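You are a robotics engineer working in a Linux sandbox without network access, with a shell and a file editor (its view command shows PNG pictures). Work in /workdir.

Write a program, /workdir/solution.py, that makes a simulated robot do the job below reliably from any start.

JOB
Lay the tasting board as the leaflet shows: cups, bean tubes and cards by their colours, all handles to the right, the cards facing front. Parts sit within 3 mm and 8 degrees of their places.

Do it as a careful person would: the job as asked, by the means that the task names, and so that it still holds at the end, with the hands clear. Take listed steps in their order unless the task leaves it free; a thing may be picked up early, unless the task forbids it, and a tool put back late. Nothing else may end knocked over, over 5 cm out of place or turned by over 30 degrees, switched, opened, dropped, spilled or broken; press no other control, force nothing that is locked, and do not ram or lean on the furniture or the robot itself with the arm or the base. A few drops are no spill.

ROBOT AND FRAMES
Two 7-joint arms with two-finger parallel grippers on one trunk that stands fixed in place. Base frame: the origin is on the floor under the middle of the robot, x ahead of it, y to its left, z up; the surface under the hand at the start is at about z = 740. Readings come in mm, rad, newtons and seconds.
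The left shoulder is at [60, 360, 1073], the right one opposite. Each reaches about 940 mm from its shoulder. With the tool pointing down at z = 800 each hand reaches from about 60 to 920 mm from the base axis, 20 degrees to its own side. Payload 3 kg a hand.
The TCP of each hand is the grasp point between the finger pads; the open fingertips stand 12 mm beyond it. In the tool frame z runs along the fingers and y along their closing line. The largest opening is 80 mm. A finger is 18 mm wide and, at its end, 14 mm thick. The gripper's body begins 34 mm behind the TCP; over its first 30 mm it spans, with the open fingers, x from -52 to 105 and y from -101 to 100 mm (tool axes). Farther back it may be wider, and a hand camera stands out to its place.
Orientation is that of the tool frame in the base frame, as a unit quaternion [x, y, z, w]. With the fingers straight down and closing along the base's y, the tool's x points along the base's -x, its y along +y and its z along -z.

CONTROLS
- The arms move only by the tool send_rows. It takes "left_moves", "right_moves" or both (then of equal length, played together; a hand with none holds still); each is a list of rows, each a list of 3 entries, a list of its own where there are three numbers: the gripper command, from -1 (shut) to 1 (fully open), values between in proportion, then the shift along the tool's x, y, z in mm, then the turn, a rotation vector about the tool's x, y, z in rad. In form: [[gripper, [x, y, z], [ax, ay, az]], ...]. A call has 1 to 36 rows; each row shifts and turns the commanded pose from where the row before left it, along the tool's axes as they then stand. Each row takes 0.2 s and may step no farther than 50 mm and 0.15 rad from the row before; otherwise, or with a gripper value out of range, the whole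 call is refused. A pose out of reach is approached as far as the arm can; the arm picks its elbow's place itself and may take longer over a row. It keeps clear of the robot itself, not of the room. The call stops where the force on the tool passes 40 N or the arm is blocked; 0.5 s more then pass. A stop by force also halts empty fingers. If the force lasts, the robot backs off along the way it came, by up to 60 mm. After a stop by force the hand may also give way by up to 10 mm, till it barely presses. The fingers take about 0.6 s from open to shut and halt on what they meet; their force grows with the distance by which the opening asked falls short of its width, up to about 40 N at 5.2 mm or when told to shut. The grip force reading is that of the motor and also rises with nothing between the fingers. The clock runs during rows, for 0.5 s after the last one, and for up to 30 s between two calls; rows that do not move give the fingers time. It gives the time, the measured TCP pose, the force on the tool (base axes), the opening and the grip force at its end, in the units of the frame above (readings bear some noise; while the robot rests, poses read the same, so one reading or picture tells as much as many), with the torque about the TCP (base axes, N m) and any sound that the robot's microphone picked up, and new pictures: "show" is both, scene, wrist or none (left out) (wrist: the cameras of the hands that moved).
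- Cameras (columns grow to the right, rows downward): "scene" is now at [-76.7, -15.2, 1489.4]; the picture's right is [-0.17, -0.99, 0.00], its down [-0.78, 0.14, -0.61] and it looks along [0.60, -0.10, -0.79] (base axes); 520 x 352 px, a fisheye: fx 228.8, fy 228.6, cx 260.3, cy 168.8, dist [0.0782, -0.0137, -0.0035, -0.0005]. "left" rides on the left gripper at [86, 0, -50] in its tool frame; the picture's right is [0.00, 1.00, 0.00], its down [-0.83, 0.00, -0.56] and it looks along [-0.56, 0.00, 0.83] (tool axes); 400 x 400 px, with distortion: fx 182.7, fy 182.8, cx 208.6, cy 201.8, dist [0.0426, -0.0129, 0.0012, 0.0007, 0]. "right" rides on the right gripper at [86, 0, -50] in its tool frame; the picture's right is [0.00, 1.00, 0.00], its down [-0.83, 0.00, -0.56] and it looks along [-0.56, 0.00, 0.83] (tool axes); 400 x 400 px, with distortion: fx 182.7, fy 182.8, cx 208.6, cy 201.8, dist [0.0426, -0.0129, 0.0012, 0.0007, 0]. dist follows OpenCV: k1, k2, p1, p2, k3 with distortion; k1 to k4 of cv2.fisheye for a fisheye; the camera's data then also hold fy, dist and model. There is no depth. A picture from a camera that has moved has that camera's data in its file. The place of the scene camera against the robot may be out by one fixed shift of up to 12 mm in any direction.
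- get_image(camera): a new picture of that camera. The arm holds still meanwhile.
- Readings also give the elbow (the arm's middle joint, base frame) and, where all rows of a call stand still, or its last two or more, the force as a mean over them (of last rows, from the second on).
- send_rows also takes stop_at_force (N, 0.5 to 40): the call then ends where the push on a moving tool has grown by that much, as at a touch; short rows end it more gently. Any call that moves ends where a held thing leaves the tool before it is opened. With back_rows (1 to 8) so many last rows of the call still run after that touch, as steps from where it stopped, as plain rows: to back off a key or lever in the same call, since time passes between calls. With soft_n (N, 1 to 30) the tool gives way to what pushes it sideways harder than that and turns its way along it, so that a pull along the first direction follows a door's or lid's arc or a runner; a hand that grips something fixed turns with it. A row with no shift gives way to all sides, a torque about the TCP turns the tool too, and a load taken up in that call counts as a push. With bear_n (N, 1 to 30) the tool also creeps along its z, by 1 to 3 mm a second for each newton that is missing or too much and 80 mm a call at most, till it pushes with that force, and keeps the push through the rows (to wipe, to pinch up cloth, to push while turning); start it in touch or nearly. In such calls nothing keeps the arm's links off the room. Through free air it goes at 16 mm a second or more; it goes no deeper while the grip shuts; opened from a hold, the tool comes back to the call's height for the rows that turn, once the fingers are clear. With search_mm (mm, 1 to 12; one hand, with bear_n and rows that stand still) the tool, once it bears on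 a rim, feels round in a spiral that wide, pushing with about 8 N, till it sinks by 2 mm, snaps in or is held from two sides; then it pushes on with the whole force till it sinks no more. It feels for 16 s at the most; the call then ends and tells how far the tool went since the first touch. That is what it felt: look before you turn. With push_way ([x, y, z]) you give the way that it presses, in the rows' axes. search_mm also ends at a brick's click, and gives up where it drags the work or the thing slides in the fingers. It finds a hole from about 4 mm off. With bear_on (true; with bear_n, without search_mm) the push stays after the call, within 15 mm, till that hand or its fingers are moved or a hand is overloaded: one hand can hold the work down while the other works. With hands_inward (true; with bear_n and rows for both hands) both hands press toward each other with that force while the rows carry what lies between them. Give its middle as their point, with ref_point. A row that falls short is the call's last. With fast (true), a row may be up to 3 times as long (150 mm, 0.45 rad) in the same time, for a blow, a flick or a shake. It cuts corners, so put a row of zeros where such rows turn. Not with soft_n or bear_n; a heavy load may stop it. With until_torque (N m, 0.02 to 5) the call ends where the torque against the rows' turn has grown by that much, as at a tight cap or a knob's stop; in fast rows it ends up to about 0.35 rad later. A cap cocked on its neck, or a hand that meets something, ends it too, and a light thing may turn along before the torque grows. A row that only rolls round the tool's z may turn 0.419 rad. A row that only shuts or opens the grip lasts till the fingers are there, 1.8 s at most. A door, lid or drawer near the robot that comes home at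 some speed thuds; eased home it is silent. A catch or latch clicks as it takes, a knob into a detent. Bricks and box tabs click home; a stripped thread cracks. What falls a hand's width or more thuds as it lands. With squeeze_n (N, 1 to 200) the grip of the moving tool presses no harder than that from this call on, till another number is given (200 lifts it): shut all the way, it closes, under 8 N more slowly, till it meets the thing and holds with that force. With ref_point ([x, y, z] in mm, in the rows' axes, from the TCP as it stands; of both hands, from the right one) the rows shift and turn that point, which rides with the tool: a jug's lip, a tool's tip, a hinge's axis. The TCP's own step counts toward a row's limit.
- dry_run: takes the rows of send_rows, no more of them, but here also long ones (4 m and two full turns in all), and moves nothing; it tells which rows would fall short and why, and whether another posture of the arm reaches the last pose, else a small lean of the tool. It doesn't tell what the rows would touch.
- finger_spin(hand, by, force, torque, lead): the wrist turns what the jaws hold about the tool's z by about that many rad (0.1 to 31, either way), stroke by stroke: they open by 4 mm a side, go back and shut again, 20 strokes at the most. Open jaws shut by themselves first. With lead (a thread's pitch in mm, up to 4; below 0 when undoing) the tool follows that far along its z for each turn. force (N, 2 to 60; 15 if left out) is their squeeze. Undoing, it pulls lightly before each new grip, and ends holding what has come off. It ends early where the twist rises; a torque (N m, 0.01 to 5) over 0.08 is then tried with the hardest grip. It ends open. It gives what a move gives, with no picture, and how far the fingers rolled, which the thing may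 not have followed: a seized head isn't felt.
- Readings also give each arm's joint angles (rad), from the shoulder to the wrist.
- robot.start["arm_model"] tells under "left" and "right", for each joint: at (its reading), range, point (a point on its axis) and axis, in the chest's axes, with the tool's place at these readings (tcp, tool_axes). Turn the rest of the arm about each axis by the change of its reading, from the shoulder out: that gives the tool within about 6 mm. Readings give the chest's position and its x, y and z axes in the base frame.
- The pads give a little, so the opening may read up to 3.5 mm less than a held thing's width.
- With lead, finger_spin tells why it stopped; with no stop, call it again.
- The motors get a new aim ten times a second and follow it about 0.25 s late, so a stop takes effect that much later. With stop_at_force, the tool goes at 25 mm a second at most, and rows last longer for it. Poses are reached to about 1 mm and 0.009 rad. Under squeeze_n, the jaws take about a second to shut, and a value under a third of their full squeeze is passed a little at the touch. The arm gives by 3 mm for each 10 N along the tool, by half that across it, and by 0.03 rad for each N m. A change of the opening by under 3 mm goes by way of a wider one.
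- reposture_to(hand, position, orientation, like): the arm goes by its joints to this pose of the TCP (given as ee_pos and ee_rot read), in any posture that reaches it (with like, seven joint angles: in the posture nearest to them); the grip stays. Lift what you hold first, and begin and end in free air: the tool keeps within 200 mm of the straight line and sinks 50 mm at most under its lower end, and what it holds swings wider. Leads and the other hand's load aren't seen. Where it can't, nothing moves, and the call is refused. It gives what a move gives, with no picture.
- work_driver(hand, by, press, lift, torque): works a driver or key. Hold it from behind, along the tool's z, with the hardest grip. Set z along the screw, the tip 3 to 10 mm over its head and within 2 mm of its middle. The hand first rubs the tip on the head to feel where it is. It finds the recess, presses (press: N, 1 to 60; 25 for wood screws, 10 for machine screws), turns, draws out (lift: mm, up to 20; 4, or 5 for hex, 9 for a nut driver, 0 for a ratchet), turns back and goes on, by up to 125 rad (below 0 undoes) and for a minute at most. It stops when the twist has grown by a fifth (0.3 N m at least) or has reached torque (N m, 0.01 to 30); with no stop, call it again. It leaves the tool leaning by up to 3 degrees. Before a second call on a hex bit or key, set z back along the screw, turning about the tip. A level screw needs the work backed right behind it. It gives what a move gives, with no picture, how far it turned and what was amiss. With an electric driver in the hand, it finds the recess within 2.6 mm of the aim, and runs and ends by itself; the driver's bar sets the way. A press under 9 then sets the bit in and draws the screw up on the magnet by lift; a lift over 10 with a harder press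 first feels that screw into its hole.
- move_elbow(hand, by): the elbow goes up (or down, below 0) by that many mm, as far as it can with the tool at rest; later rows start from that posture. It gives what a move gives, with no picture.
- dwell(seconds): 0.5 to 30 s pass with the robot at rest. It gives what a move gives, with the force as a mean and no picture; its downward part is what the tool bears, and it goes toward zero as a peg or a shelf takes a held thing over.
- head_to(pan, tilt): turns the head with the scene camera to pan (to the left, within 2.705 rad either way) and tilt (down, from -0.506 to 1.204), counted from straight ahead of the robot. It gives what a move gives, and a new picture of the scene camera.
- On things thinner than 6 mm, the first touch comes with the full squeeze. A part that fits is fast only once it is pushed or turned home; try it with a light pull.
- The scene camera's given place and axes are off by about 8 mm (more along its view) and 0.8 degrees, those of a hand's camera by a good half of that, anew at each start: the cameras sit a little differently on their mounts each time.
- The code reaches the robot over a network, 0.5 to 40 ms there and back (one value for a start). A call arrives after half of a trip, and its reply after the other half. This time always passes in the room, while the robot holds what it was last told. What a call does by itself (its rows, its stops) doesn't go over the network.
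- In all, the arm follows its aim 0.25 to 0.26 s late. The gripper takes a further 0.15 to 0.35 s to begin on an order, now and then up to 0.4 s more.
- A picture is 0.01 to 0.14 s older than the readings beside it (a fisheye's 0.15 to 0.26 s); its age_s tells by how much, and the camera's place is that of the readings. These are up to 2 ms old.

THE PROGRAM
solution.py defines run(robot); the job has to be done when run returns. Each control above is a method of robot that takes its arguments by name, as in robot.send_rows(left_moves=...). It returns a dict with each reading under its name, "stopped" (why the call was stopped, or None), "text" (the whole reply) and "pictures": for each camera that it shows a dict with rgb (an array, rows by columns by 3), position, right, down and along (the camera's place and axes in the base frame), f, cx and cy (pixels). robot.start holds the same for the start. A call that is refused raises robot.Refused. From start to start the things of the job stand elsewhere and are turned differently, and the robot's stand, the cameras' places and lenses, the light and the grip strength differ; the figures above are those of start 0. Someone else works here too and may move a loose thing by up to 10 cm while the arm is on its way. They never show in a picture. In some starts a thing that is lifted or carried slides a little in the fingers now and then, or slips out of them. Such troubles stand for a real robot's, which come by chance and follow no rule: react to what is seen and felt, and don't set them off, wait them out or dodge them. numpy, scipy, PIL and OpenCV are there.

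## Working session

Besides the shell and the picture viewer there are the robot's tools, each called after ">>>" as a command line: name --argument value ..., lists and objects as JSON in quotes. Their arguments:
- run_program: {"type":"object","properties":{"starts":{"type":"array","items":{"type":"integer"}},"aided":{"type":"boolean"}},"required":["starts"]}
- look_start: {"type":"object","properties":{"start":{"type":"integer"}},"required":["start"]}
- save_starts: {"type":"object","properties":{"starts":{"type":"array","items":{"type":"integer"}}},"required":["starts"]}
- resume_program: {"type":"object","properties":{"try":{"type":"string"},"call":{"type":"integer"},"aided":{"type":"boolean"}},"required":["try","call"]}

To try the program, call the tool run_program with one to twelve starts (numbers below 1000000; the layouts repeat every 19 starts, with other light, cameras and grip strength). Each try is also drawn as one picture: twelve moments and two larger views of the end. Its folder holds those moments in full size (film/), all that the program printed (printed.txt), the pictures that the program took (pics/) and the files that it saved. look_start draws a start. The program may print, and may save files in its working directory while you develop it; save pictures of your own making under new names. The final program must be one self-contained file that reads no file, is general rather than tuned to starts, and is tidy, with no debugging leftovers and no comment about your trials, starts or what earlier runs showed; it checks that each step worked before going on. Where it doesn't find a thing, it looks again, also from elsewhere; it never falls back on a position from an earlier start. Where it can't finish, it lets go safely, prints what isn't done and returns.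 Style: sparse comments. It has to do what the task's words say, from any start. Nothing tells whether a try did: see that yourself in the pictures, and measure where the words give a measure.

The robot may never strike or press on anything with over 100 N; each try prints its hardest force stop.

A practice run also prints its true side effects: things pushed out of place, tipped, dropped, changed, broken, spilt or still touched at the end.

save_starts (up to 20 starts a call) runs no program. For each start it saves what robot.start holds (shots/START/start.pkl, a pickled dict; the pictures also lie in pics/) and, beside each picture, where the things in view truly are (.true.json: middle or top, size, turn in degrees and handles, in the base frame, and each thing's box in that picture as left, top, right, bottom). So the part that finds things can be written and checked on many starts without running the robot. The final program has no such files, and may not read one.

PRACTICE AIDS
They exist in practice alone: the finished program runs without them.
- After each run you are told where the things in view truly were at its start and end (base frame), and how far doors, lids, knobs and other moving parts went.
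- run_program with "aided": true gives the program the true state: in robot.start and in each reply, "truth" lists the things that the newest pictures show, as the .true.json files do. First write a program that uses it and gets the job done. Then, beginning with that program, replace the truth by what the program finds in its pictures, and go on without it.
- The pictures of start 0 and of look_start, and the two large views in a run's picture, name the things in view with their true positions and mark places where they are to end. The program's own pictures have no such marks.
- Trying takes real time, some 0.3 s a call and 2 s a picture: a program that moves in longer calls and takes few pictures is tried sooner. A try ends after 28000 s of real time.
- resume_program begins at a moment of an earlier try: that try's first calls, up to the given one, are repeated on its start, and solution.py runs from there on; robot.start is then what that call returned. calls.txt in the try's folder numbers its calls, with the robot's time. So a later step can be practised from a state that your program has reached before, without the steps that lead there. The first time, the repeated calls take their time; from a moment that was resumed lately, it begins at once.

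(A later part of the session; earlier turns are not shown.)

```bash
cd /workdir && ls && wc -l src/* && ls runs | tail -20 && cat mk.sh && df -h . | tail -1
```

```text
clean.py
close.pkl
dev.py
ev.py
exp
inst.pkl
inst_s.pkl
lm.py
mk.sh
mont.py
o1.txt
o2.txt
old
pics
plot.py
pre.py
prev
runs
shots
solution.py
src
start0
stops.txt
sub.py
t_b.py
t_c.py
t_f.py
t_f2.py
t_g.py
t_inst.py
t_inst2.py
t_l.py
t_l2.py
t_m.py
t_o.py
t_o2.py
t_p.py
t_q.py
t_q2.py
t_s.py
t_s2.py
t_sp.py
trace.txt
v
  122 src/a_head.py
  103 src/b_things.py
  186 src/c_arm.py
  202 src/d_view.py
  220 src/e_find.py
  198 src/f_scene.py
  244 src/g_plan.py
  369 src/h_job.py
 1644 total
018_start17
018_start22
018_start9
019_start9
020_start19
020_start20
020_start21
020_start23
020_start24
020_start26
021_start21
022_start19
023_start19
024_start19
025_start27
025_start29
025_start30
025_start32
025_start40
025_start42
#!/bin/bash
# mk.sh [extra files]: builds solution.py (and clean.py for the offline tools)
cd /workdir && cat src/*.py > clean.py && cat src/*.py "$@" > solution.py && python -c "import solution" && wc -l solution.py
/dev/vda        252G  4.5G   77G   6% /
```

```bash
cd /workdir && cat src/a_head.py src/b_things.py src/c_arm.py
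```

```text
"""Lays the tasting board in the leaflet's order: cards, tubes, glasses, sugar dish, cups, spoons.

Lengths are in mm, angles in degrees, poses are 4 x 4 matrices in the base frame.
The board's frame lies in the middle of its top, x to its right and y to its back.
"""
import itertools
from dataclasses import dataclass
from functools import cached_property

import cv2
import numpy as np
from scipy import ndimage
from scipy.optimize import least_squares
from scipy.spatial import cKDTree
from scipy.spatial.transform import Rotation


class Trouble(Exception):
    """A step did not work."""


class EmptyHand(Trouble):
    """The fingers closed on nothing, or lost what they held."""


class SeatMissed(Trouble):
    """The board may no longer be where it was."""


# ---------------------------------------------------------------- geometry

def norm(v):
    return np.linalg.norm(v, axis=-1)


def unit(v):
    return v / np.maximum(norm(v), 1e-9)[..., None]


def wrap(angle):
    return (angle + 180) % 360 - 180


def shift(x=0.0, y=0.0, z=0.0):
    v = np.stack(np.broadcast_arrays(x, y, z), -1)
    T = np.tile(np.eye(4), v.shape[:-1] + (1, 1))
    T[..., :3, 3] = v
    return T


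def turn(x=0.0, y=0.0, z=0.0):
    v = np.stack(np.broadcast_arrays(x, y, z), -1)
    T = np.tile(np.eye(4), v.shape[:-1] + (1, 1))
    T[..., :3, :3] = Rotation.from_rotvec(v.reshape(-1, 3), degrees=True).as_matrix().reshape(v.shape + (3,))
    return T


def inv(T):
    return np.linalg.inv(T)


def apply(T, points):
    return points @ np.swapaxes(T[..., :3, :3], -1, -2) + T[..., None, :3, 3]


def rotvec(T):
    return Rotation.from_matrix(T[..., :3, :3]).as_rotvec(degrees=True)


def heading(T):
    return np.degrees(np.arctan2(T[..., 1, 0] - T[..., 0, 1], T[..., 0, 0] + T[..., 1, 1]))


def lean(T):
    return np.degrees(np.arccos(np.clip(T[..., 2, 2], -1, 1)))


def gap(A, B):
    return norm(A[..., :3, 3] - B[..., :3, 3])


def blend(A, B, share):
    step = inv(A) @ B
    return A @ shift(*share * step[:3, 3]) @ turn(*share * rotvec(step))


def grid(*axes):
    return np.stack(np.meshgrid(*axes, indexing="ij"), -1).reshape(-1, len(axes)).astype(float)


def spaced(lo, hi, step):
    return np.linspace(lo, hi, int(np.ceil(abs(hi - lo) / step)) + 1)


def ring(radius, z, count):
    a = (np.arange(count) + 0.5) * 2 * np.pi / count
    return np.c_[radius * np.cos(a), radius * np.sin(a), np.full(count, float(z))]


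def maximise(value, spread, stages, count=160, prior=0.004):
    """Cross-entropy search, drawn towards zero by the prior; value(x, stage) rates many rows of parameters at once."""
    random = np.random.default_rng(0)
    size = len(spread)
    mean, cov = np.zeros(size), np.eye(size)
    for stage in stages:
        x = random.multivariate_normal(mean, cov + 1e-5 * np.eye(size), count, method="cholesky")
        x[0] = mean
        x *= np.greater(spread, 0)
        best = x[np.argsort(prior * (x * x).sum(1) - value(x * spread, stage))[:count // 10]]
        mean = np.average(best, 0, np.arange(len(best), 0, -1.0) ** 2)
        cov = 0.1 * cov + 0.9 * np.cov(best.T)
    return mean * spread


DOWN = turn(y=180)


def tool_pose(position, yaw=0.0, pitch=0.0):
    """Fingers down; a positive pitch points them away from the camera's side."""
    return shift(*position) @ turn(z=yaw) @ DOWN @ turn(y=-pitch)


# ---------------------------------------------------------------- the board and its parts

TABLE_ABOUT = 740.0
BOARD_HALF = np.array([200.0, 105.0])
BOARD_THICK = 24.0
MAT_THICK = 8.0
REST_THICK = 16.0
COLUMNS = {"red": -136.0, "green": -28.0, "blue": 80.0}
ORDER = ("card", "tube", "glass", "dish", "cup", "spoon")
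COLOURED = ("card", "tube", "cup")
SPINS_FREELY = ("tube", "glass", "dish")

# A part's frame lies at its foot with z up; x runs along a card or towards a handle, and a card faces -y.
SEATS = {"card": (0, 82, -14), "tube": (28, 30, -18), "glass": (-22, 30, -10),
         "dish": (84, -38, -10), "cup": (-6, -38, -10), "spoon": (0, -87, -2.5)}
HEIGHT = {"card": 62, "tube": 86, "glass": 72, "dish": 42, "cup": 52, "spoon": 5.5}
PROFILE = {"tube": ((0, 86), (11, 11)), "glass": ((0, 72), (19.5, 23.2)),
           "dish": ((0, 42), (21.5, 25)), "cup": ((0, 15, 32, 52), (17, 22, 25.5, 27.5))}
CUP_HANDLE = grid([30, 35, 40, 45], [-3.5, 3.5], spaced(24, 48, 6))


def radius(kind, z):
    return np.interp(z, *PROFILE[kind])


def surface(kind):
    if kind == "card":
        return grid(spaced(-30, 30, 6), [-1, 1], spaced(0, 62, 7))
    if kind == "spoon":
        return np.r_[grid(spaced(-20, 46, 6), [-3, 3], [1, 4]), ring(1, 5, 12) * [13, 8.5, 1] - [33, 0, 0], [[-33, 0, 0]]]
    top = HEIGHT[kind]
    rings = [ring(radius(kind, z), z, int(radius(kind, z) * 0.9)) for z in spaced(0, top, 10)]
    rings += [ring(radius(kind, top) / 2, z, 6) for z in (0, top)]
    return np.concatenate(rings + [CUP_HANDLE] * (kind == "cup"))


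SURFACE = {kind: surface(kind) for kind in ORDER}


def middle(kind):
    return shift(z=HEIGHT[kind] / 2)


def lowest(kind, pose):
    return apply(pose, SURFACE[kind])[:, 2].min()


def resting(kind, attitude):
    """The part's pose in that attitude, on a level surface and with its middle over the origin."""
    T = attitude @ inv(middle(kind))
    return shift(z=-lowest(kind, T)) @ T


def fallen(kind):
    if kind == "card":
        return [resting(kind, turn(x=side)) for side in (-90, 90)]
    if kind == "spoon":
        return []
    taper = np.degrees(np.arctan2(radius(kind, HEIGHT[kind]) - radius(kind, 0), HEIGHT[kind]))
    return [resting(kind, turn(y=90 - taper) @ turn(z=spin)) for spin in ((-62, 62) if kind == "cup" else (0,))]


FALLEN = {kind: fallen(kind) for kind in ORDER}


def levelled(kind, pose):
    """The pose turned about the part's middle into the nearest attitude in which it can rest."""
    up = pose[2, :3]
    ups = np.array([T[2, :3] for T in [np.eye(4)] + FALLEN[kind]])
    if kind in SPINS_FREELY:
        ups = np.c_[np.outer(norm(ups[:, :2]), unit(up[:2])), ups[:, 2]]
    wanted = ups[(ups @ up).argmax()]
    angle = np.degrees(np.arccos(min(wanted @ up, 1)))
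    return pose @ middle(kind) @ turn(*unit(np.cross(wanted, up)) * angle) @ inv(middle(kind))


@dataclass(eq=False)
class Part:
    kind: str
    colour: str = None
    pose: np.ndarray = None     # None while it is not known where the part is

    def __str__(self):
        return f"{self.colour} {self.kind}" if self.colour else self.kind

    @property
    def paint(self):
        return "pale" if self.kind == "spoon" else self.colour

    def points(self):
        return apply(self.pose, SURFACE[self.kind])

    def centre(self):
        return (self.pose @ middle(self.kind))[:3, 3]


def deviation(kind, pose, wanted):
    """Distance and angle between two poses of a part; a card is taken at its slot, in which it may lean."""
    point = shift(z=7) if kind == "card" else middle(kind)
    error = inv(wanted @ point) @ pose @ point
    return norm(error[:3, 3]), lean(error) if kind in SPINS_FREELY else norm(rotvec(error))


# ---------------------------------------------------------------- arms

SIDE = {"left": 1, "right": -1}
CAMERA_AT = np.array([86.0, 0.0, -50.0])
CAMERA_AXIS = np.array([-0.5623, 0.0, 0.8269])
FULL_OPENING = 80.0

# Palm, rear box, camera, its stalk and the wrist, as boxes in the tool frame.
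HAND_BOXES = np.array([[[-20, -102, -112], [20, 102, -35]], [[-53, -18, -86], [-20, 18, -46]],
                       [[74, -16, -86], [112, 16, -48]], [[20, -6, -100], [74, 6, -68]],
                       [[-70, -92, -165], [48, 48, -108]], [[-65, -65, -290], [65, 65, -165]]], float)


def box_skin(lo, hi, step):
    points = grid(*(spaced(a, b, step) for a, b in zip(lo, hi)))
    return points[((points == lo) | (points == hi)).any(1)]


HAND_SKIN = np.concatenate([box_skin(*box, step) for box, step in zip(HAND_BOXES, (21, 21, 21, 32, 45, 65))])


def finger_skin(opening):
    half = opening / 2
    return np.concatenate([grid([-9, 9], [s * half, s * (half + thick)], [z])
                           for s in (-1, 1) for z, thick in ((12, 14.5), (-5, 20), (-23, 26))])


def box_distance(offset, half):
    return norm(np.maximum(np.abs(offset) - half, 0))


def clearance(tool, points, opening):
    """Least distance to the points from the hand's body, and from its fingers."""
    q = (points - tool[:3, 3]) @ tool[:3, :3]
    q = q[(np.abs(q[:, 0] - 22) < 115) & (np.abs(q[:, 1]) < 125) & (q[:, 2] < 35)]
    body = box_distance(q[:, None] - HAND_BOXES.mean(1), np.ptp(HAND_BOXES, axis=1) / 2)
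    half = np.c_[np.full(len(q), 9.5), np.interp(q[:, 2], [-23, 12], [13, 7.3]), np.full(len(q), 23.5)]
    fingers = box_distance(np.c_[q[:, 0], np.abs(q[:, 1]) - opening / 2 - half[:, 1], q[:, 2] + 11.5], half)
    return body.min(initial=23), fingers.min(initial=23)


def wound(p):
    """Tool poses from rows of position, yaw and tilt."""
    x, y, z, yaw, roll, pitch = np.moveaxis(p, -1, 0)
    return shift(x, y, z) @ turn(z=yaw) @ DOWN @ turn(roll, pitch)


def paced(line, step):
    """Tool poses along a line of unwound poses, one a row, with a soft start and end."""
    legs = np.diff(line, axis=0)
    rows = np.r_[0, np.cumsum(np.maximum(norm(legs[:, :3]) / step, (np.abs(legs[:, 3]) + norm(legs[:, 4:])) / 8))]
    for count in itertools.count(1):
        speeds = np.minimum(np.minimum(np.arange(count), np.arange(count)[::-1]) + 1, 3) / 3
        if speeds.sum() >= rows[-1]:
            at = np.cumsum(speeds) / speeds.sum() * rows[-1]
            return list(wound(np.stack([np.interp(at, rows, column) for column in line.T], 1)))


class Arm:
    def __init__(self, robot, name):
        self.robot, self.name, self.side = robot, name, SIDE[name]
        self.shoulder = np.add(robot.start["chest position"], robot.start["arm_model"][name]["point"][0])
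        self.home = tool_pose((340, 400 * self.side, TABLE_ABOUT + 590))
        self.reply = robot.start
        self.aim = self.pose()
        self.opening = FULL_OPENING
        self.load = None            # the part in the fingers
        self.held = None            # its pose in the tool frame
        self.gravity = None         # the way down in the tool frame when it was taken
        self.mount = np.eye(4)      # the camera's true pose in the frame of its given one
        self.white = None           # the camera's colour cast

    def pose(self):
        T = shift(*self.reply[self.name + "_ee_pos"])
        T[:3, :3] = Rotation.from_quat(self.reply[self.name + "_ee_rot"]).as_matrix()
        return T

    def width(self):
        return self.reply[self.name + "_width"]

    def flange(self, tools):
        return tools[..., :3, 3] - 207 * tools[..., :3, 2] - self.shoulder

    def easiest_yaw(self, tools):
        flange = self.flange(tools)
        return np.degrees(np.arctan2(flange[..., 1], flange[..., 0])) - 45 * self.side

    def twist(self, tools):
        return wrap(heading(tools @ DOWN) - self.easiest_yaw(tools))

    def strain(self, tools):
        """A cost for each tool pose: 0 in easy reach, infinite where the arm cannot get."""
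        flange, z = self.flange(tools), tools[..., :3, 2]
        reach = np.hypot(norm(np.cross(flange, z)) - 88, (flange * z).sum(-1))
        outward = (unit(flange[..., :2]) * z[..., :2]).sum(-1)
        excess = np.maximum([(reach - 665) / 42, (360 - norm(flange)) / 55, (outward - 0.6) / 0.22], 0)
        cost = (excess ** 2).sum(0) + np.maximum(np.abs(self.twist(tools)) / 35 - 3.4, 0) ** 2
        return np.where((excess > 1).any(0), np.inf, cost)

    def unwound(self, start, end):
        """Two poses as rows of position, yaw and tilt, with the yaw counted the way the wrist can turn."""
        ends = np.array([start, end])
        yaw = self.easiest_yaw(ends) + self.twist(ends)
        if abs(wrap(yaw[1] - yaw[0])) < 25:
            yaw[1] = yaw[0] + wrap(yaw[1] - yaw[0])
        return np.c_[ends[:, :3, 3], yaw, rotvec(inv(turn(z=yaw) @ DOWN) @ ends)[:, :2]]

    def rows(self, poses):
        """Rows through the poses, rounded as the robot rounds them, and the aim that they end at."""
        grip = float(np.clip(self.opening / 40 - 1, -1, 1))
        aim, rows = self.aim, []
        for pose in poses:
            step = inv(aim) @ pose
            move, spin = step[:3, 3].round(1), np.radians(rotvec(step)).round(3)
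            rows.append([grip, move.tolist(), spin.tolist()])
            aim = aim @ shift(*move) @ turn(*np.degrees(spin))
        return {self.name + "_moves": rows}, aim

    def can_reach(self, *tools):
        """Asks the robot whether the hand could go through these poses from where it is."""
        lines = (self.unwound(a, b) for a, b in zip((self.aim,) + tools, tools))
        poses = [T for line in lines for T in wound(np.linspace(*line, 4)[1:])]
        try:
            return "would fall short" not in self.robot.dry_run(**self.rows(poses)[0])["text"]
        except self.robot.Refused:
            return False

    def follow(self, poses, **options):
        """Runs through the poses, one a row; returns why it was stopped, if it was."""
        for first in range(0, len(poses), 36):
            rows, aim = self.rows(poses[first:first + 36])
            self.reply = self.robot.send_rows(**rows, **options)
            why = self.reply["stopped"] or ("out of reach" if "out of reach" in self.reply["text"] else None)
            self.aim = self.pose() if why else aim
            if why:
                return why
        return None

    def run(self, poses):
        why = self.follow(poses + poses[-1:])
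        if why:
            raise Trouble(f"the {self.name} arm stopped: {why}")

    def move(self, goal, step=44.0):
        self.run(paced(self.unwound(self.aim, goal), step))

    def raise_elbow(self):
        """The elbow creeps outward in long reaches, where it could meet a wall."""
        across = unit(np.cross([0, 0, 1], self.flange(self.aim)))
        if abs((self.reply[self.name + "_elbow"] - self.shoulder) @ across) > 70:
            self.reply = self.robot.move_elbow(hand=self.name, by=200)

    def set_fingers(self, opening):
        self.opening = opening
        self.follow([self.aim] * 3)

    def settle(self, target, tolerance=0.5, **options):
        """Trims the aim sideways until the measured place is the target's."""
        for _ in range(4):
            error = target[:2, 3] - self.pose()[:2, 3]
            if norm(error) < tolerance:
                return
            self.follow([shift(*np.clip(0.7 * error, -3, 3)) @ self.aim], **options)

    def feel_down(self, height, force=4.0, step=4.0):
        """Lowers the hand to that height or till it touches, slowly at the end; returns why it was stopped, if it was."""
        way = max(self.pose()[2, 3] - height, 0.1)
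        quick = max(way - 5, 0)
        drops = np.r_[spaced(0, quick, step)[1:], spaced(quick, way, 1.3)[1:]]
        return self.follow(list(shift(z=-drops) @ self.aim), stop_at_force=force)

    def viewpoint(self, target, height, yaw=0.0, pitch=-20.0):
        """A tool pose in reach whose camera looks at the target from that height."""
        T = tool_pose((0, 0, 0), yaw, pitch)
        axis = T[:3, :3] @ CAMERA_AXIS
        T[:3, 3] = target + axis * height / axis[2] - T[:3, :3] @ CAMERA_AT
        for _ in range(60):
            if self.strain(T) < 0.5:
                break
            T[:2, 3] += 12 * unit(self.shoulder[:2] + (450, 0) - T[:2, 3])
        return T

    def look(self):
        return View(self.robot.get_image(camera=self.name)["pictures"][self.name], self)
```

```bash
cd /workdir && cat src/d_view.py src/e_find.py
```

```text
# ---------------------------------------------------------------- pictures

def blur(image, sigma):
    return cv2.GaussianBlur(image, (0, 0), sigma)


def disc(radius):
    return cv2.getStructuringElement(cv2.MORPH_ELLIPSE, (2 * round(radius) + 1,) * 2)


def sample(image, uv, method=cv2.INTER_LINEAR):
    count = uv.size // 2
    flat = np.zeros((count // 1024 + 1, 1024, 2), np.float32)
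    flat.reshape(-1, 2)[:count] = uv.reshape(-1, 2)
    values = cv2.remap(image, flat, None, method, borderMode=cv2.BORDER_REPLICATE)
    return values.reshape(-1, *image.shape[2:])[:count].reshape(uv.shape[:-1] + image.shape[2:])


def chroma(rgb):
    """Redness and blueness, whatever the brightness."""
    ln = np.log(rgb + 4)
    return ln[..., ::2] - ln[..., 1:2]


class View:
    """A hand camera's picture; it follows the arm's current estimate of the camera's mount."""

    def __init__(self, picture, arm):
        self.arm, self.tool, self.width = arm, arm.pose(), arm.width()
        self.rgb = picture["rgb"].astype(np.float32)
        self.given = shift(*picture["position"])
        self.given[:3, :3] = np.stack([picture["right"], picture["down"], picture["along"]], 1)
        self.optics = [float(v) for v in (picture["f"], picture["fy"], picture["cx"] - 0.5, picture["cy"] - 0.5,
                                          *picture["dist"][:4])]
        self.mask_fingers()

    @property
    def camera(self):
        return self.given @ self.arm.mount

    def lens(self, x, y, z):
        fx, fy, cx, cy, k1, k2, p1, p2 = self.optics
        z = np.maximum(z, 0.01)
        x, y = x / z, y / z
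        r2 = np.minimum(x * x + y * y, 3)
        gain = 1 + r2 * (k1 + k2 * r2) + 2 * p1 * np.clip(y, -2, 2) + 2 * p2 * np.clip(x, -2, 2)
        return np.stack([(x * gain + p2 * r2) * fx + cx, (y * gain + p1 * r2) * fy + cy], -1)

    def project(self, points):
        camera = self.camera
        return self.lens(*np.moveaxis((points - camera[:3, 3]) @ camera[:3, :3], -1, 0))

    def mask_fingers(self):
        inner = self.width / 2
        solids = [grid([-20, 20], [-100, 100], [-34])]
        for side in (-1, 1):
            solids.append(grid([-9.5, 9.5], [side * (inner - 1), side * (inner + 15)], [-7, 12]))
            solids.append(np.r_[grid([-10, 10], [side * (inner + 6), side * (inner + 16)], [-4]),
                                grid([-11, 11], [side * (inner + 8), side * (inner + 27)], [-20, -36])])
        hand = np.zeros(self.rgb.shape[:2], np.uint8)
        for solid in solids:
            cv2.fillConvexPoly(hand, cv2.convexHull(self.project(apply(self.tool, solid)).round().astype(np.int32)), 1)
        hand = cv2.dilate(hand, disc(12 if self.arm.white is None else 2))
        self.free = np.pad(1 - hand[3:-3, 3:-3], 3)

    def sees(self, uv):
        return sample(self.free, uv, cv2.INTER_NEAREST) > 0

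    @cached_property
    def ridges(self):
        """Edges as doubled-angle vectors of even strength, sharp and in two degrees of blur."""
        ln = np.log(self.rgb + 12)
        layers = np.dstack([blur(ln.mean(2), 0.8), blur(ln[..., ::2] - ln[..., 1:2], 1.1)])
        gx, gy = cv2.Scharr(layers, -1, 1, 0), cv2.Scharr(layers, -1, 0, 1)
        field = np.dstack([(gx * gx - gy * gy).sum(2), 2 * (gx * gy).sum(2)])
        energy = norm(field)
        field *= (self.free / (blur(cv2.dilate(energy, np.ones((5, 5))), 1) + 9 * np.percentile(energy, 25)))[..., None]
        field -= blur(field, 4)
        return field * 1.4, blur(field, 1.0) * 2.0, blur(field, 1.8) * 3.2

    @cached_property
    def paint(self):
        a, b = np.moveaxis(chroma(blur(self.rgb, 0.6)) - self.arm.white, -1, 0).astype(np.float32)
        excess = {"red": np.minimum(a - 0.15, a + 1.5 * b - 0.08), "green": np.minimum(-a - 0.04, -b - 0.3 * a - 0.02),
                  "blue": np.minimum(b, 0.5 * b - a) - 0.09, "brown": 2 * np.minimum(-b - 0.6 * a - 0.08, a - 0.1),
                  "pale": 2.5 * (0.2 - np.maximum(np.abs(a), np.abs(b)))}
        return {colour: np.clip(value / 0.2, 0, 1) for colour, value in excess.items()}

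    def near_paint(self, colour):
        return np.minimum(8 * blur(self.paint[colour], 8), 1)

    def glints(self):
        light = np.log(blur(self.rgb.min(2), 1.1) + 12)
        xx, yy, xy = (cv2.Sobel(light, -1, *order) for order in ((2, 0), (0, 2), (1, 1)))
        return blur(cv2.dilate(np.maximum(-(xx + yy) / 2 - np.hypot((xx - yy) / 2, xy), 0), disc(3)), 1.5)

    def brightest(self):
        light = blur(self.rgb.mean(2), 1.5)
        return (light > 0.72 * np.percentile(light, 85)).astype(np.float32)


def overlay(views, layer, points):
    """The mean of a layer over the views that see each point, and how many do."""
    total = count = 0
    for view in views:
        uv = view.project(points)
        seen = view.sees(uv)
        total, count = total + (sample(layer(view), uv) * seen if seen.any() else 0.0 * seen), count + seen
    return total / np.maximum(count, 1), count


# ---------------------------------------------------------------- the board's pose and the cameras' mounts

CELL = 4.0
FLOOR_PLAN = grid(np.arange(0, 1200, CELL), np.arange(-1000, 1000, CELL), [0]).reshape(300, 500, 3)


def cells(points):
    """Indices into a map of the floor plan."""
    return tuple(np.clip((points[..., k] - FLOOR_PLAN[0, 0, k]) / CELL + 0.5, 0, FLOOR_PLAN.shape[k] - 1).astype(int) for k in (0, 1))


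def board_edges():
    """Rows of point, outward normal and the colour contrast that falls across the edge."""
    contrast = {"red": (1, -0.5, -0.5), "green": (-1, 1, 0), "blue": (-1, 0, 1)}
    rows = []
    for s in (-1, 1):
        for colour, x in COLUMNS.items():
            rows += [(x + t, -68 + 4 * s, 0.3, 0, s, 0, *contrast[colour]) for t in spaced(-42, 42, 8)]
            rows += [(x + 46 * s, -68 + t, 0.3, s, 0, 0, *contrast[colour]) for t in (-1.2, 0, 1.2)]
            rows += [(x + t, 82 + 8.3 * s, 0.3, 0, s, 0, 0.2, 0.6, -0.8) for t in spaced(-26, 26, 9)]
            rows += [(x + 31.3 * s, 82 + t, 0.3, s, 0, 0, 0.2, 0.6, -0.8) for t in (-5.5, 5.5)]
        rows += [(t, 105 * s, 0, 0, s, 0, -0.33, -0.33, -0.33) for t in spaced(-190, 190, 10)]
        rows += [(200 * s, t, 0, s, 0, 0, -0.33, -0.33, -0.33) for t in spaced(-95, 95, 10)]
    return np.array(rows, float)


BOARD_EDGES = board_edges()


def guess_board(views, height):
    """The reddest rectangle of the board's size, but for a half turn, and how much it stands out."""
    redness, count = overlay(views, lambda v: np.clip(chroma(v.rgb)[..., 0] - np.median(chroma(v.rgb)[..., 0]), -0.3, 0.3),
                             FLOOR_PLAN + (0, 0, height))
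    window = grid(*[np.arange(-64, 65) * CELL] * 2, [0]).reshape(129, 129, 3)
    best = 0, None
    for yaw in range(0, 180, 3):
        outside = (np.abs(apply(turn(z=-yaw), window)[..., :2]) - BOARD_HALF).max(-1)
        inner, rim = (outside < 0) & (outside > -50), (outside >= 0) & (outside < 28)
        response = cv2.filter2D(redness, -1, inner / inner.sum() - rim / rim.sum())
        if response.max() > best[0]:
            best = response.max(), shift(*FLOOR_PLAN.reshape(-1, 3)[response.argmax(), :2], height) @ turn(z=yaw)
    return best[::-1]


def match_board(view, board, reach):
    points, normals = apply(board, BOARD_EDGES[:, :3]), BOARD_EDGES[:, 3:6] @ board[:3, :3].T
    uv = view.project(points)
    along = unit(view.project(points + np.cross([0, 0, 0.5], normals)) - uv)
    across = along[:, ::-1] * [1, -1]
    across *= np.sign(((view.project(points + normals / 2) - uv) * across).sum(1, keepdims=True))
    s = np.arange(-reach - 2, reach + 2.01, 0.25)
    line = uv[:, None] + across[:, None] * s[:, None]
    profile = sum(sample(view.rgb, line + along[:, None] * k, cv2.INTER_CUBIC) for k in (-0.7, 0, 0.7)) / 3
    fall = -4 * ndimage.gaussian_filter1d((profile * BOARD_EDGES[:, None, 6:]).sum(-1), 3, axis=1, order=1)
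    best = fall[:, 8:-8].argmax(1) + 8
    left, peak, right = (fall[np.arange(len(best)), best + k] for k in (-1, 0, 1))
    offset = s[best] + 0.125 * np.clip((left - right) / (left - 2 * peak + right - 1e-9), -1, 1)
    is_outline = BOARD_EDGES[:, 2] == 0
    usable = view.sees(uv) & (~is_outline | (((view.camera[:3, 3] - points) * normals).sum(1) < -5))
    found = usable & (peak > 3) & (peak >= np.maximum(left, right))
    return found, (uv + across * offset[:, None])[found], across[found], usable.sum()


def fit_board(views, board, arms=(), reaches=(10, 7, 5, 3, 2)):
    """Refines the board's pose, and the mounts of the given arms; also returns the share of edges that fit."""
    for reach in reaches:
        matches = [match_board(view, board, reach) for view in views]
        mounts = [arm.mount for arm in arms]

        def place(x):
            for arm, mount, change in zip(arms, mounts, x[4:].reshape(-1, 6)):
                arm.mount = mount @ shift(*change[:3]) @ turn(*change[3:])
            return board @ shift(x[0], x[1], x[3] if arms else 0) @ turn(z=x[2])

        def residuals(x):
            points = apply(place(x), BOARD_EDGES[:, :3])
            errors = [((view.project(points[found]) - at) * across).sum(1)
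                      for view, (found, at, across, _) in zip(views, matches)]
            return np.concatenate(errors + [0.02 * x])

        fit = least_squares(residuals, np.zeros(4 + 6 * len(arms)), loss="cauchy", f_scale=max(reach / 5, 0.5), max_nfev=25)
        board = place(fit.x)
    return board, (np.abs(fit.fun[:-len(fit.x)]) < 0.8).sum() / max(sum(m[3] for m in matches), 30)


def colour_cast(views, board):
    wood = apply(board, grid(spaced(-180, 180, 6), [-8, -4, 0, 60], [0]))
    colours = [sample(view.rgb, uv)[view.sees(uv)] for view in views for uv in [view.project(wood)]]
    return np.median(chroma(np.concatenate(colours)), 0) - (0.30, -0.16)


# ---------------------------------------------------------------- edge models of the parts

# An edge shows against the background only, also on a near face, from any side, or where the cup does not hide it.
# A patch tests the paint of a face.
OUTLINE, CREASE, CLEAR, HANDLE, PATCH = range(5)


def mesh_edges(rings, modes, painted, step):
    """Rows of middle, vector, left and right face normal, mode, left and right paint for a stack of rings."""
    rings = np.asarray(rings, float)
    around, up = np.roll(rings, -1, 1) - rings, np.diff(rings, axis=0)
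    normals = unit(np.cross(around[:-1] + around[1:], up))
    rows = []

    def add(start, vector, stride, *rest):
        count = max(round(norm(vector) / stride), 1)
        rows.extend(np.hstack([start + vector * (k + 0.5) / count, vector / count, *rest]) for k in range(count))

    for i, j in np.ndindex(normals.shape[:2]):
        if normals[i, j - 1] @ normals[i, j] < 0.9999:
            add(rings[i, j], up[i, j], 1.5 * step, normals[i, j - 1], normals[i, j], OUTLINE, painted[i], painted[i])
        if i:
            add(rings[i, j], around[i, j], step, normals[i, j], normals[i - 1, j], modes[i], painted[i], painted[i - 1])
    return np.array(rows)


def lathe(profile, step, squash=1.0, x=0.0):
    """The profile lists radius, height, the ring's mode and whether the band above it is painted."""
    profile = [(1, profile[0][1], OUTLINE, 0)] + profile + [(1, profile[-1][1], OUTLINE, 0)]
    count = int(np.clip(2 * np.pi * max(p[0] for p in profile) / step, 8, 36))
    rings = [ring(r / np.cos(np.pi / count) ** 0.7, z, count) * [1, squash, 1] + [x, 0, 0] for r, z, _, _ in profile]
    return mesh_edges(rings, [p[2] for p in profile], [p[3] for p in profile], step)


def rod(path, mode, paint, step):
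    """The path lists x, z, half the width and half the thickness."""
    path = np.array(path, float)
    ways = unit(np.gradient(path[:, :2], axis=0))
    c, s, _ = ring(1, 0, 6 if step > 8 else 10).T
    rings = [np.c_[x + dz * t * c, w * s, z - dx * t * c] for (x, z, w, t), (dx, dz) in zip(path, ways)]
    edges = mesh_edges(rings, [OUTLINE] * len(path), [paint] * len(path), step)
    edges[:, 12] = mode
    return edges


def patches(points, vector, normal, painted):
    return np.array([[*p, *vector, *normal, *normal, PATCH, painted, 0] for p in points])


def frame(half, low, high, y):
    return [(-half, y, low), (-half, y, high), (half, y, high), (half, y, low)]


def edge_model(kind, step):
    if kind == "card":
        rings = [frame(1, 30, 32, -1), frame(26, 23.4, 56.5, -1), frame(29.8, 0, 62, -1), frame(29.8, 0, 62, 1), frame(1, 30, 32, 1)]
        label = grid([-18, 0, 18], [0], [30, 40, 52])
        pieces = [mesh_edges(rings, [OUTLINE, CREASE, OUTLINE, OUTLINE], [0, 1, 1, 1], step),
                  patches(label, (0, 0, 12), (0, -1, -0.35), 0), patches(label, (0, 0, 12), (0, 1, -0.35), 1)]
    elif kind == "tube":
        pieces = [lathe([(11.4, 0, OUTLINE, 0), (10.85, 46, CREASE, 1), (10.85, 74.85, CREASE, 0), (9.4, 85.85, CREASE, 0)], step)]
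    elif kind == "glass":
        pieces = [lathe([(19.6, 0, CLEAR, 0), (23.7, 72.3, CLEAR, 0), (21.3, 72.3, CLEAR, 0)], step)]
    elif kind == "dish":
        pieces = [lathe([(21.5, 0, OUTLINE, 0), (23, 20, OUTLINE, 0), (25, 41.2, OUTLINE, 0), (23.5, 43.2, OUTLINE, 0),
                         (21.6, 41.7, CREASE, 0)], step)]
    elif kind == "cup":
        a = np.radians(spaced(-115, 115, 6 * step))
        pieces = [lathe([(15.7, 0, OUTLINE, 1), (18.5, 7, OUTLINE, 1), (22.7, 20, OUTLINE, 1), (25.2, 34, OUTLINE, 1),
                         (28.2, 51.5, OUTLINE, 1), (26.7, 53, OUTLINE, 1), (24.5, 52.2, CREASE, 0)], step),
                  rod(np.c_[32 + 8.8 * np.cos(a), 36 + 9.6 * np.sin(a), np.full((len(a), 2), (3.15, 3.6))], HANDLE, 1, step)]
    else:
        pieces = [lathe([(6.5, 1.6, OUTLINE, 0), (13.5, 6.05, CREASE, 0)], step, 0.675, -32.9),
                  rod([(-19.7, 3.5, 2.3, 1), (37.3, 2.7, 4.3, 1), (45.9, 2.7, 2.85, 1), (46.9, 2.7, 0.3, 0.3)], OUTLINE, 0, step),
                  patches(grid([-33, 0, 15, 28, 40], [0], [3]), (0, 6, 0), (0, 0, 1), 1)]
    return np.concatenate(pieces).astype(np.float32)


FINE = {kind: edge_model(kind, 4) for kind in ORDER}
COARSE = {kind: edge_model(kind, 7 if kind == "spoon" else 12) for kind in ORDER}
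TYPICAL_SCORE = {"card": 0.6, "tube": 0.52, "glass": 0.38, "dish": 0.26, "cup": 0.64, "spoon": 0.25}
CLEAR_MATCH, FAIR_MATCH, FAINT_MATCH = 0.8, 0.58, 0.38    # as shares of the typical score

# The leaflet leans back from its lower edge; its outline and its dark picture of the laid board mark it.
LEAFLET_LEAN = turn(x=-30)
LEAFLET_EDGES = np.concatenate([
    mesh_edges(apply(LEAFLET_LEAN @ shift(x), np.array([frame(1, low + 20, low + 22, 0), frame(half, low, high, 0),
                                                       frame(half + 1, low - 1, high + 1, 0)])), [OUTLINE, CREASE], [0, 0], 12)
    for x, half, low, high in ((0, 210, 0, 297), (134.5, 60.5, 13, 76), (0, 67.5, 93, 181))]).astype(np.float32)
LEAFLET_SURFACE = apply(LEAFLET_LEAN, grid(spaced(-212, 212, 12), [0], spaced(0, 300, 12)))


# ---------------------------------------------------------------- finding parts in pictures

def behind_cup(points, eyes):
    rays = points + unit(eyes[:, None] - points) * np.array([6, 14, 22, 32])[:, None, None, None]
    return ((rays[..., 2] < HEIGHT["cup"]) & (np.hypot(rays[..., 0], rays[..., 1]) < radius("cup", rays[..., 2]))).any(0)


def evidence(view, edges, colour, poses, level):
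    """For each pose, the support that the view gives to its edges, and their length in pixels."""
    M = (inv(view.camera) @ poses).astype(np.float32)
    eye = -np.einsum("nij,ni->nj", M[:, :3, :3], M[:, :3, 3])
    left, right = (eye @ n.T > (n * edges[:, :3]).sum(1) for n in (edges[:, 6:9], edges[:, 9:12]))
    mode = edges[:, 12]
    shown = (left ^ right) | (left & ((mode == CREASE) | (mode == PATCH))) | (mode == CLEAR)
    shown[:, mode == HANDLE] &= ~behind_cup(edges[mode == HANDLE, :3], eye)
    i, j = np.nonzero(shown)
    M, rows = M[i, :3], edges[j]
    points = np.einsum("nij,nj->in", M[:, :, :3], rows[:, :3]) + M[:, :, 3].T
    uv = view.lens(*points)
    along = 8 * (view.lens(*(points + np.einsum("nij,nj->in", M[:, :, :3], rows[:, 3:6]) / 8)) - uv)
    length = np.hypot(*along.T) + 1e-6
    c, s = along.T / length
    doubled = c * c - s * s, 2 * c * s
    ridge = sample(view.ridges[level], uv)
    support, penalty = -ridge[:, 0] * doubled[0] - ridge[:, 1] * doubled[1], 0
    length *= view.sees(uv)
    is_patch = rows[:, 12] == PATCH
    if colour:
        aside = np.c_[s, -c] * (1.2 + 0.5 * level)
        one, other = (sample(view.paint[colour], at) for at in (uv + aside, uv - aside))
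        if colour in COLUMNS:
            support = 0.6 * (support + (rows[:, 13] * left[i, j] - rows[:, 14] * right[i, j]) * (one - other))
        penalty = np.bincount(i, 0.5 * is_patch * length * np.abs((one + other) / 2 - rows[:, 13]), len(poses))

    def balanced(weights):
        """A sum in which the prevailing direction counts less, so that straight lines alone match badly."""
        total, u, v = (np.bincount(i, weights * ~is_patch * k, len(poses)) for k in (1, *doubled))
        return total - 0.75 * np.hypot(u, v)

    return balanced(support * length) - penalty, balanced(length)


def score(edges, colour, poses, views, level=0):
    def mean_support(some):
        support, length = np.sum([evidence(view, some, colour, poses, level) for view in views], 0)
        return support / (length + 40)

    if colour != "pale":
        return mean_support(edges)
    # A spoon's bowl and handle both have to be there.
    halves = mean_support(edges[edges[:, 0] < -19]), mean_support(edges[edges[:, 0] >= -19])
    return 0.75 * np.minimum(*halves) + 0.25 * np.maximum(*halves)


def refine(edges, colour, pose, views, pivot, spread, levels=(2, 2, 1, 1, 1, 0, 0, 0, 0), **options):
    """The best pose nearby, and its score; the spread gives the shifts and turns to try along the pivot's axes."""
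    def nudged(x):
        return pivot @ shift(*x.T[:3]) @ turn(*x.T[3:]) @ inv(pivot) @ pose

    pose = nudged(maximise(lambda x, level: score(edges, colour, nudged(x), views, level), spread, levels, **options))
    return pose, score(edges, colour, pose[None], views)[0]


def fit(part, pose, views, spread, pivot=None, hidden=-9.0, **options):
    """Refines a pose of the part, by default about its middle and along level axes; also returns the match."""
    if pivot is None:
        pivot = shift(*(pose @ middle(part.kind))[:3, 3]) @ turn(z=heading(pose))
    edges = FINE[part.kind]
    pose, value = refine(edges[edges[:, 2] > hidden], part.paint, pose, views, pivot, spread, **options)
    return pose, value / TYPICAL_SCORE[part.kind]


def fit_load(part, held, view, downs):
    """The pose in the tool frame of a held part, which may have slid along one of the ways and swung between the pads."""
    pads = view.tool @ shift(z=3)
    pose, match = fit(part, view.tool @ held, [view], (0.7, 0.5, 0.5, 0, 1, 0), pads, levels=(1, 1, 0, 0), prior=0.02)
    slides = np.unique(np.outer(spaced(0, 3 if part.kind == "spoon" else 24, 1.5), downs).reshape(-1, 3).round(), axis=0)
    tries = pads @ (shift(*slides.T)[:, None] @ turn(y=spaced(-24, 24, 2))).reshape(-1, 4, 4) @ shift(z=-3) @ held
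    best = tries[score(FINE[part.kind], part.paint, tries, [view], 2).argmax()]
    slid, better = fit(part, best, [view], (0.8, 0.5, 1, 0, 1.5, 0), pads, levels=(2, 1, 1, 0, 0), prior=0.015)
    if better > max(match + 0.15, FAINT_MATCH):
        return inv(view.tool) @ slid
    return inv(view.tool) @ pose if match > CLEAR_MATCH else held


def best_views(views, centre, count, size=35):
    """The nearest views that show most of a ball round the centre."""
    ball = centre + size * np.r_[ring(1, 0, 8), np.eye(3)[2:], np.zeros((1, 3))]
    shares = [view.sees(view.project(ball)).mean() for view in views]
    merits = [share ** 2 / norm(view.camera[:3, 3] - centre) for view, share in zip(views, shares)]
    return [views[i] for i in np.argsort(merits)[::-1][:count] if shares[i] >= 0.5 and merits[i] > 1 / 1100]


def sweep(edges, colour, attitudes, spots, views, keep):
    """The most promising poses, well apart, among all attitudes at all spots."""
    found, values = [], []
    tiles = np.unique(spots[:, :2] // 64, axis=0, return_inverse=True)[1].ravel()
    for tile in range(tiles.max(initial=-1) + 1):
        here = spots[tiles == tile]
        near = best_views(views, here.mean(0) + (0, 0, 20), 5, 50)
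        if len(near) < 2:
            continue
        poses = (shift(*here.T)[:, None] @ attitudes).reshape(-1, 4, 4)
        for some, share in ((near[:2], 12), (near, 8)):
            value = score(edges, colour, poses, some, 2)
            order = np.argsort(-value)[:len(poses) // share + 12]
            poses, value = poses[order], value[order]
        found += list(poses)
        values += list(value)
    kept = []
    for T in (found[i] for i in np.argsort(values)[::-1]):
        if len(kept) == keep:
            break
        if all(gap(T, other) > 14 or (T[:3, :3] * other[:3, :3]).sum() < 2.5 for other in kept):
            kept.append(T)
    return kept


def find_leaflet(views, behind):
    """The leaflet's pose, looked for round the given one, and its score."""
    tries = behind @ shift(*grid(spaced(-200, 200, 5), spaced(-70, 130, 4)).T)
    tries = (tries[:, None] @ turn(z=spaced(-15, 15, 3))).reshape(-1, 4, 4)
    near = best_views(views, behind[:3, 3] + (30, 0, 50), 6, 120)
    value = np.concatenate([score(LEAFLET_EDGES[::4], None, some, near[:3], 2) for some in np.array_split(tries, 10)])
    return max((refine(LEAFLET_EDGES, None, T, near, T, (4, 4, 2, 0, 0, 1.5)) for T in tries[np.argsort(-value)[:6]]),
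               key=lambda result: result[1])
```

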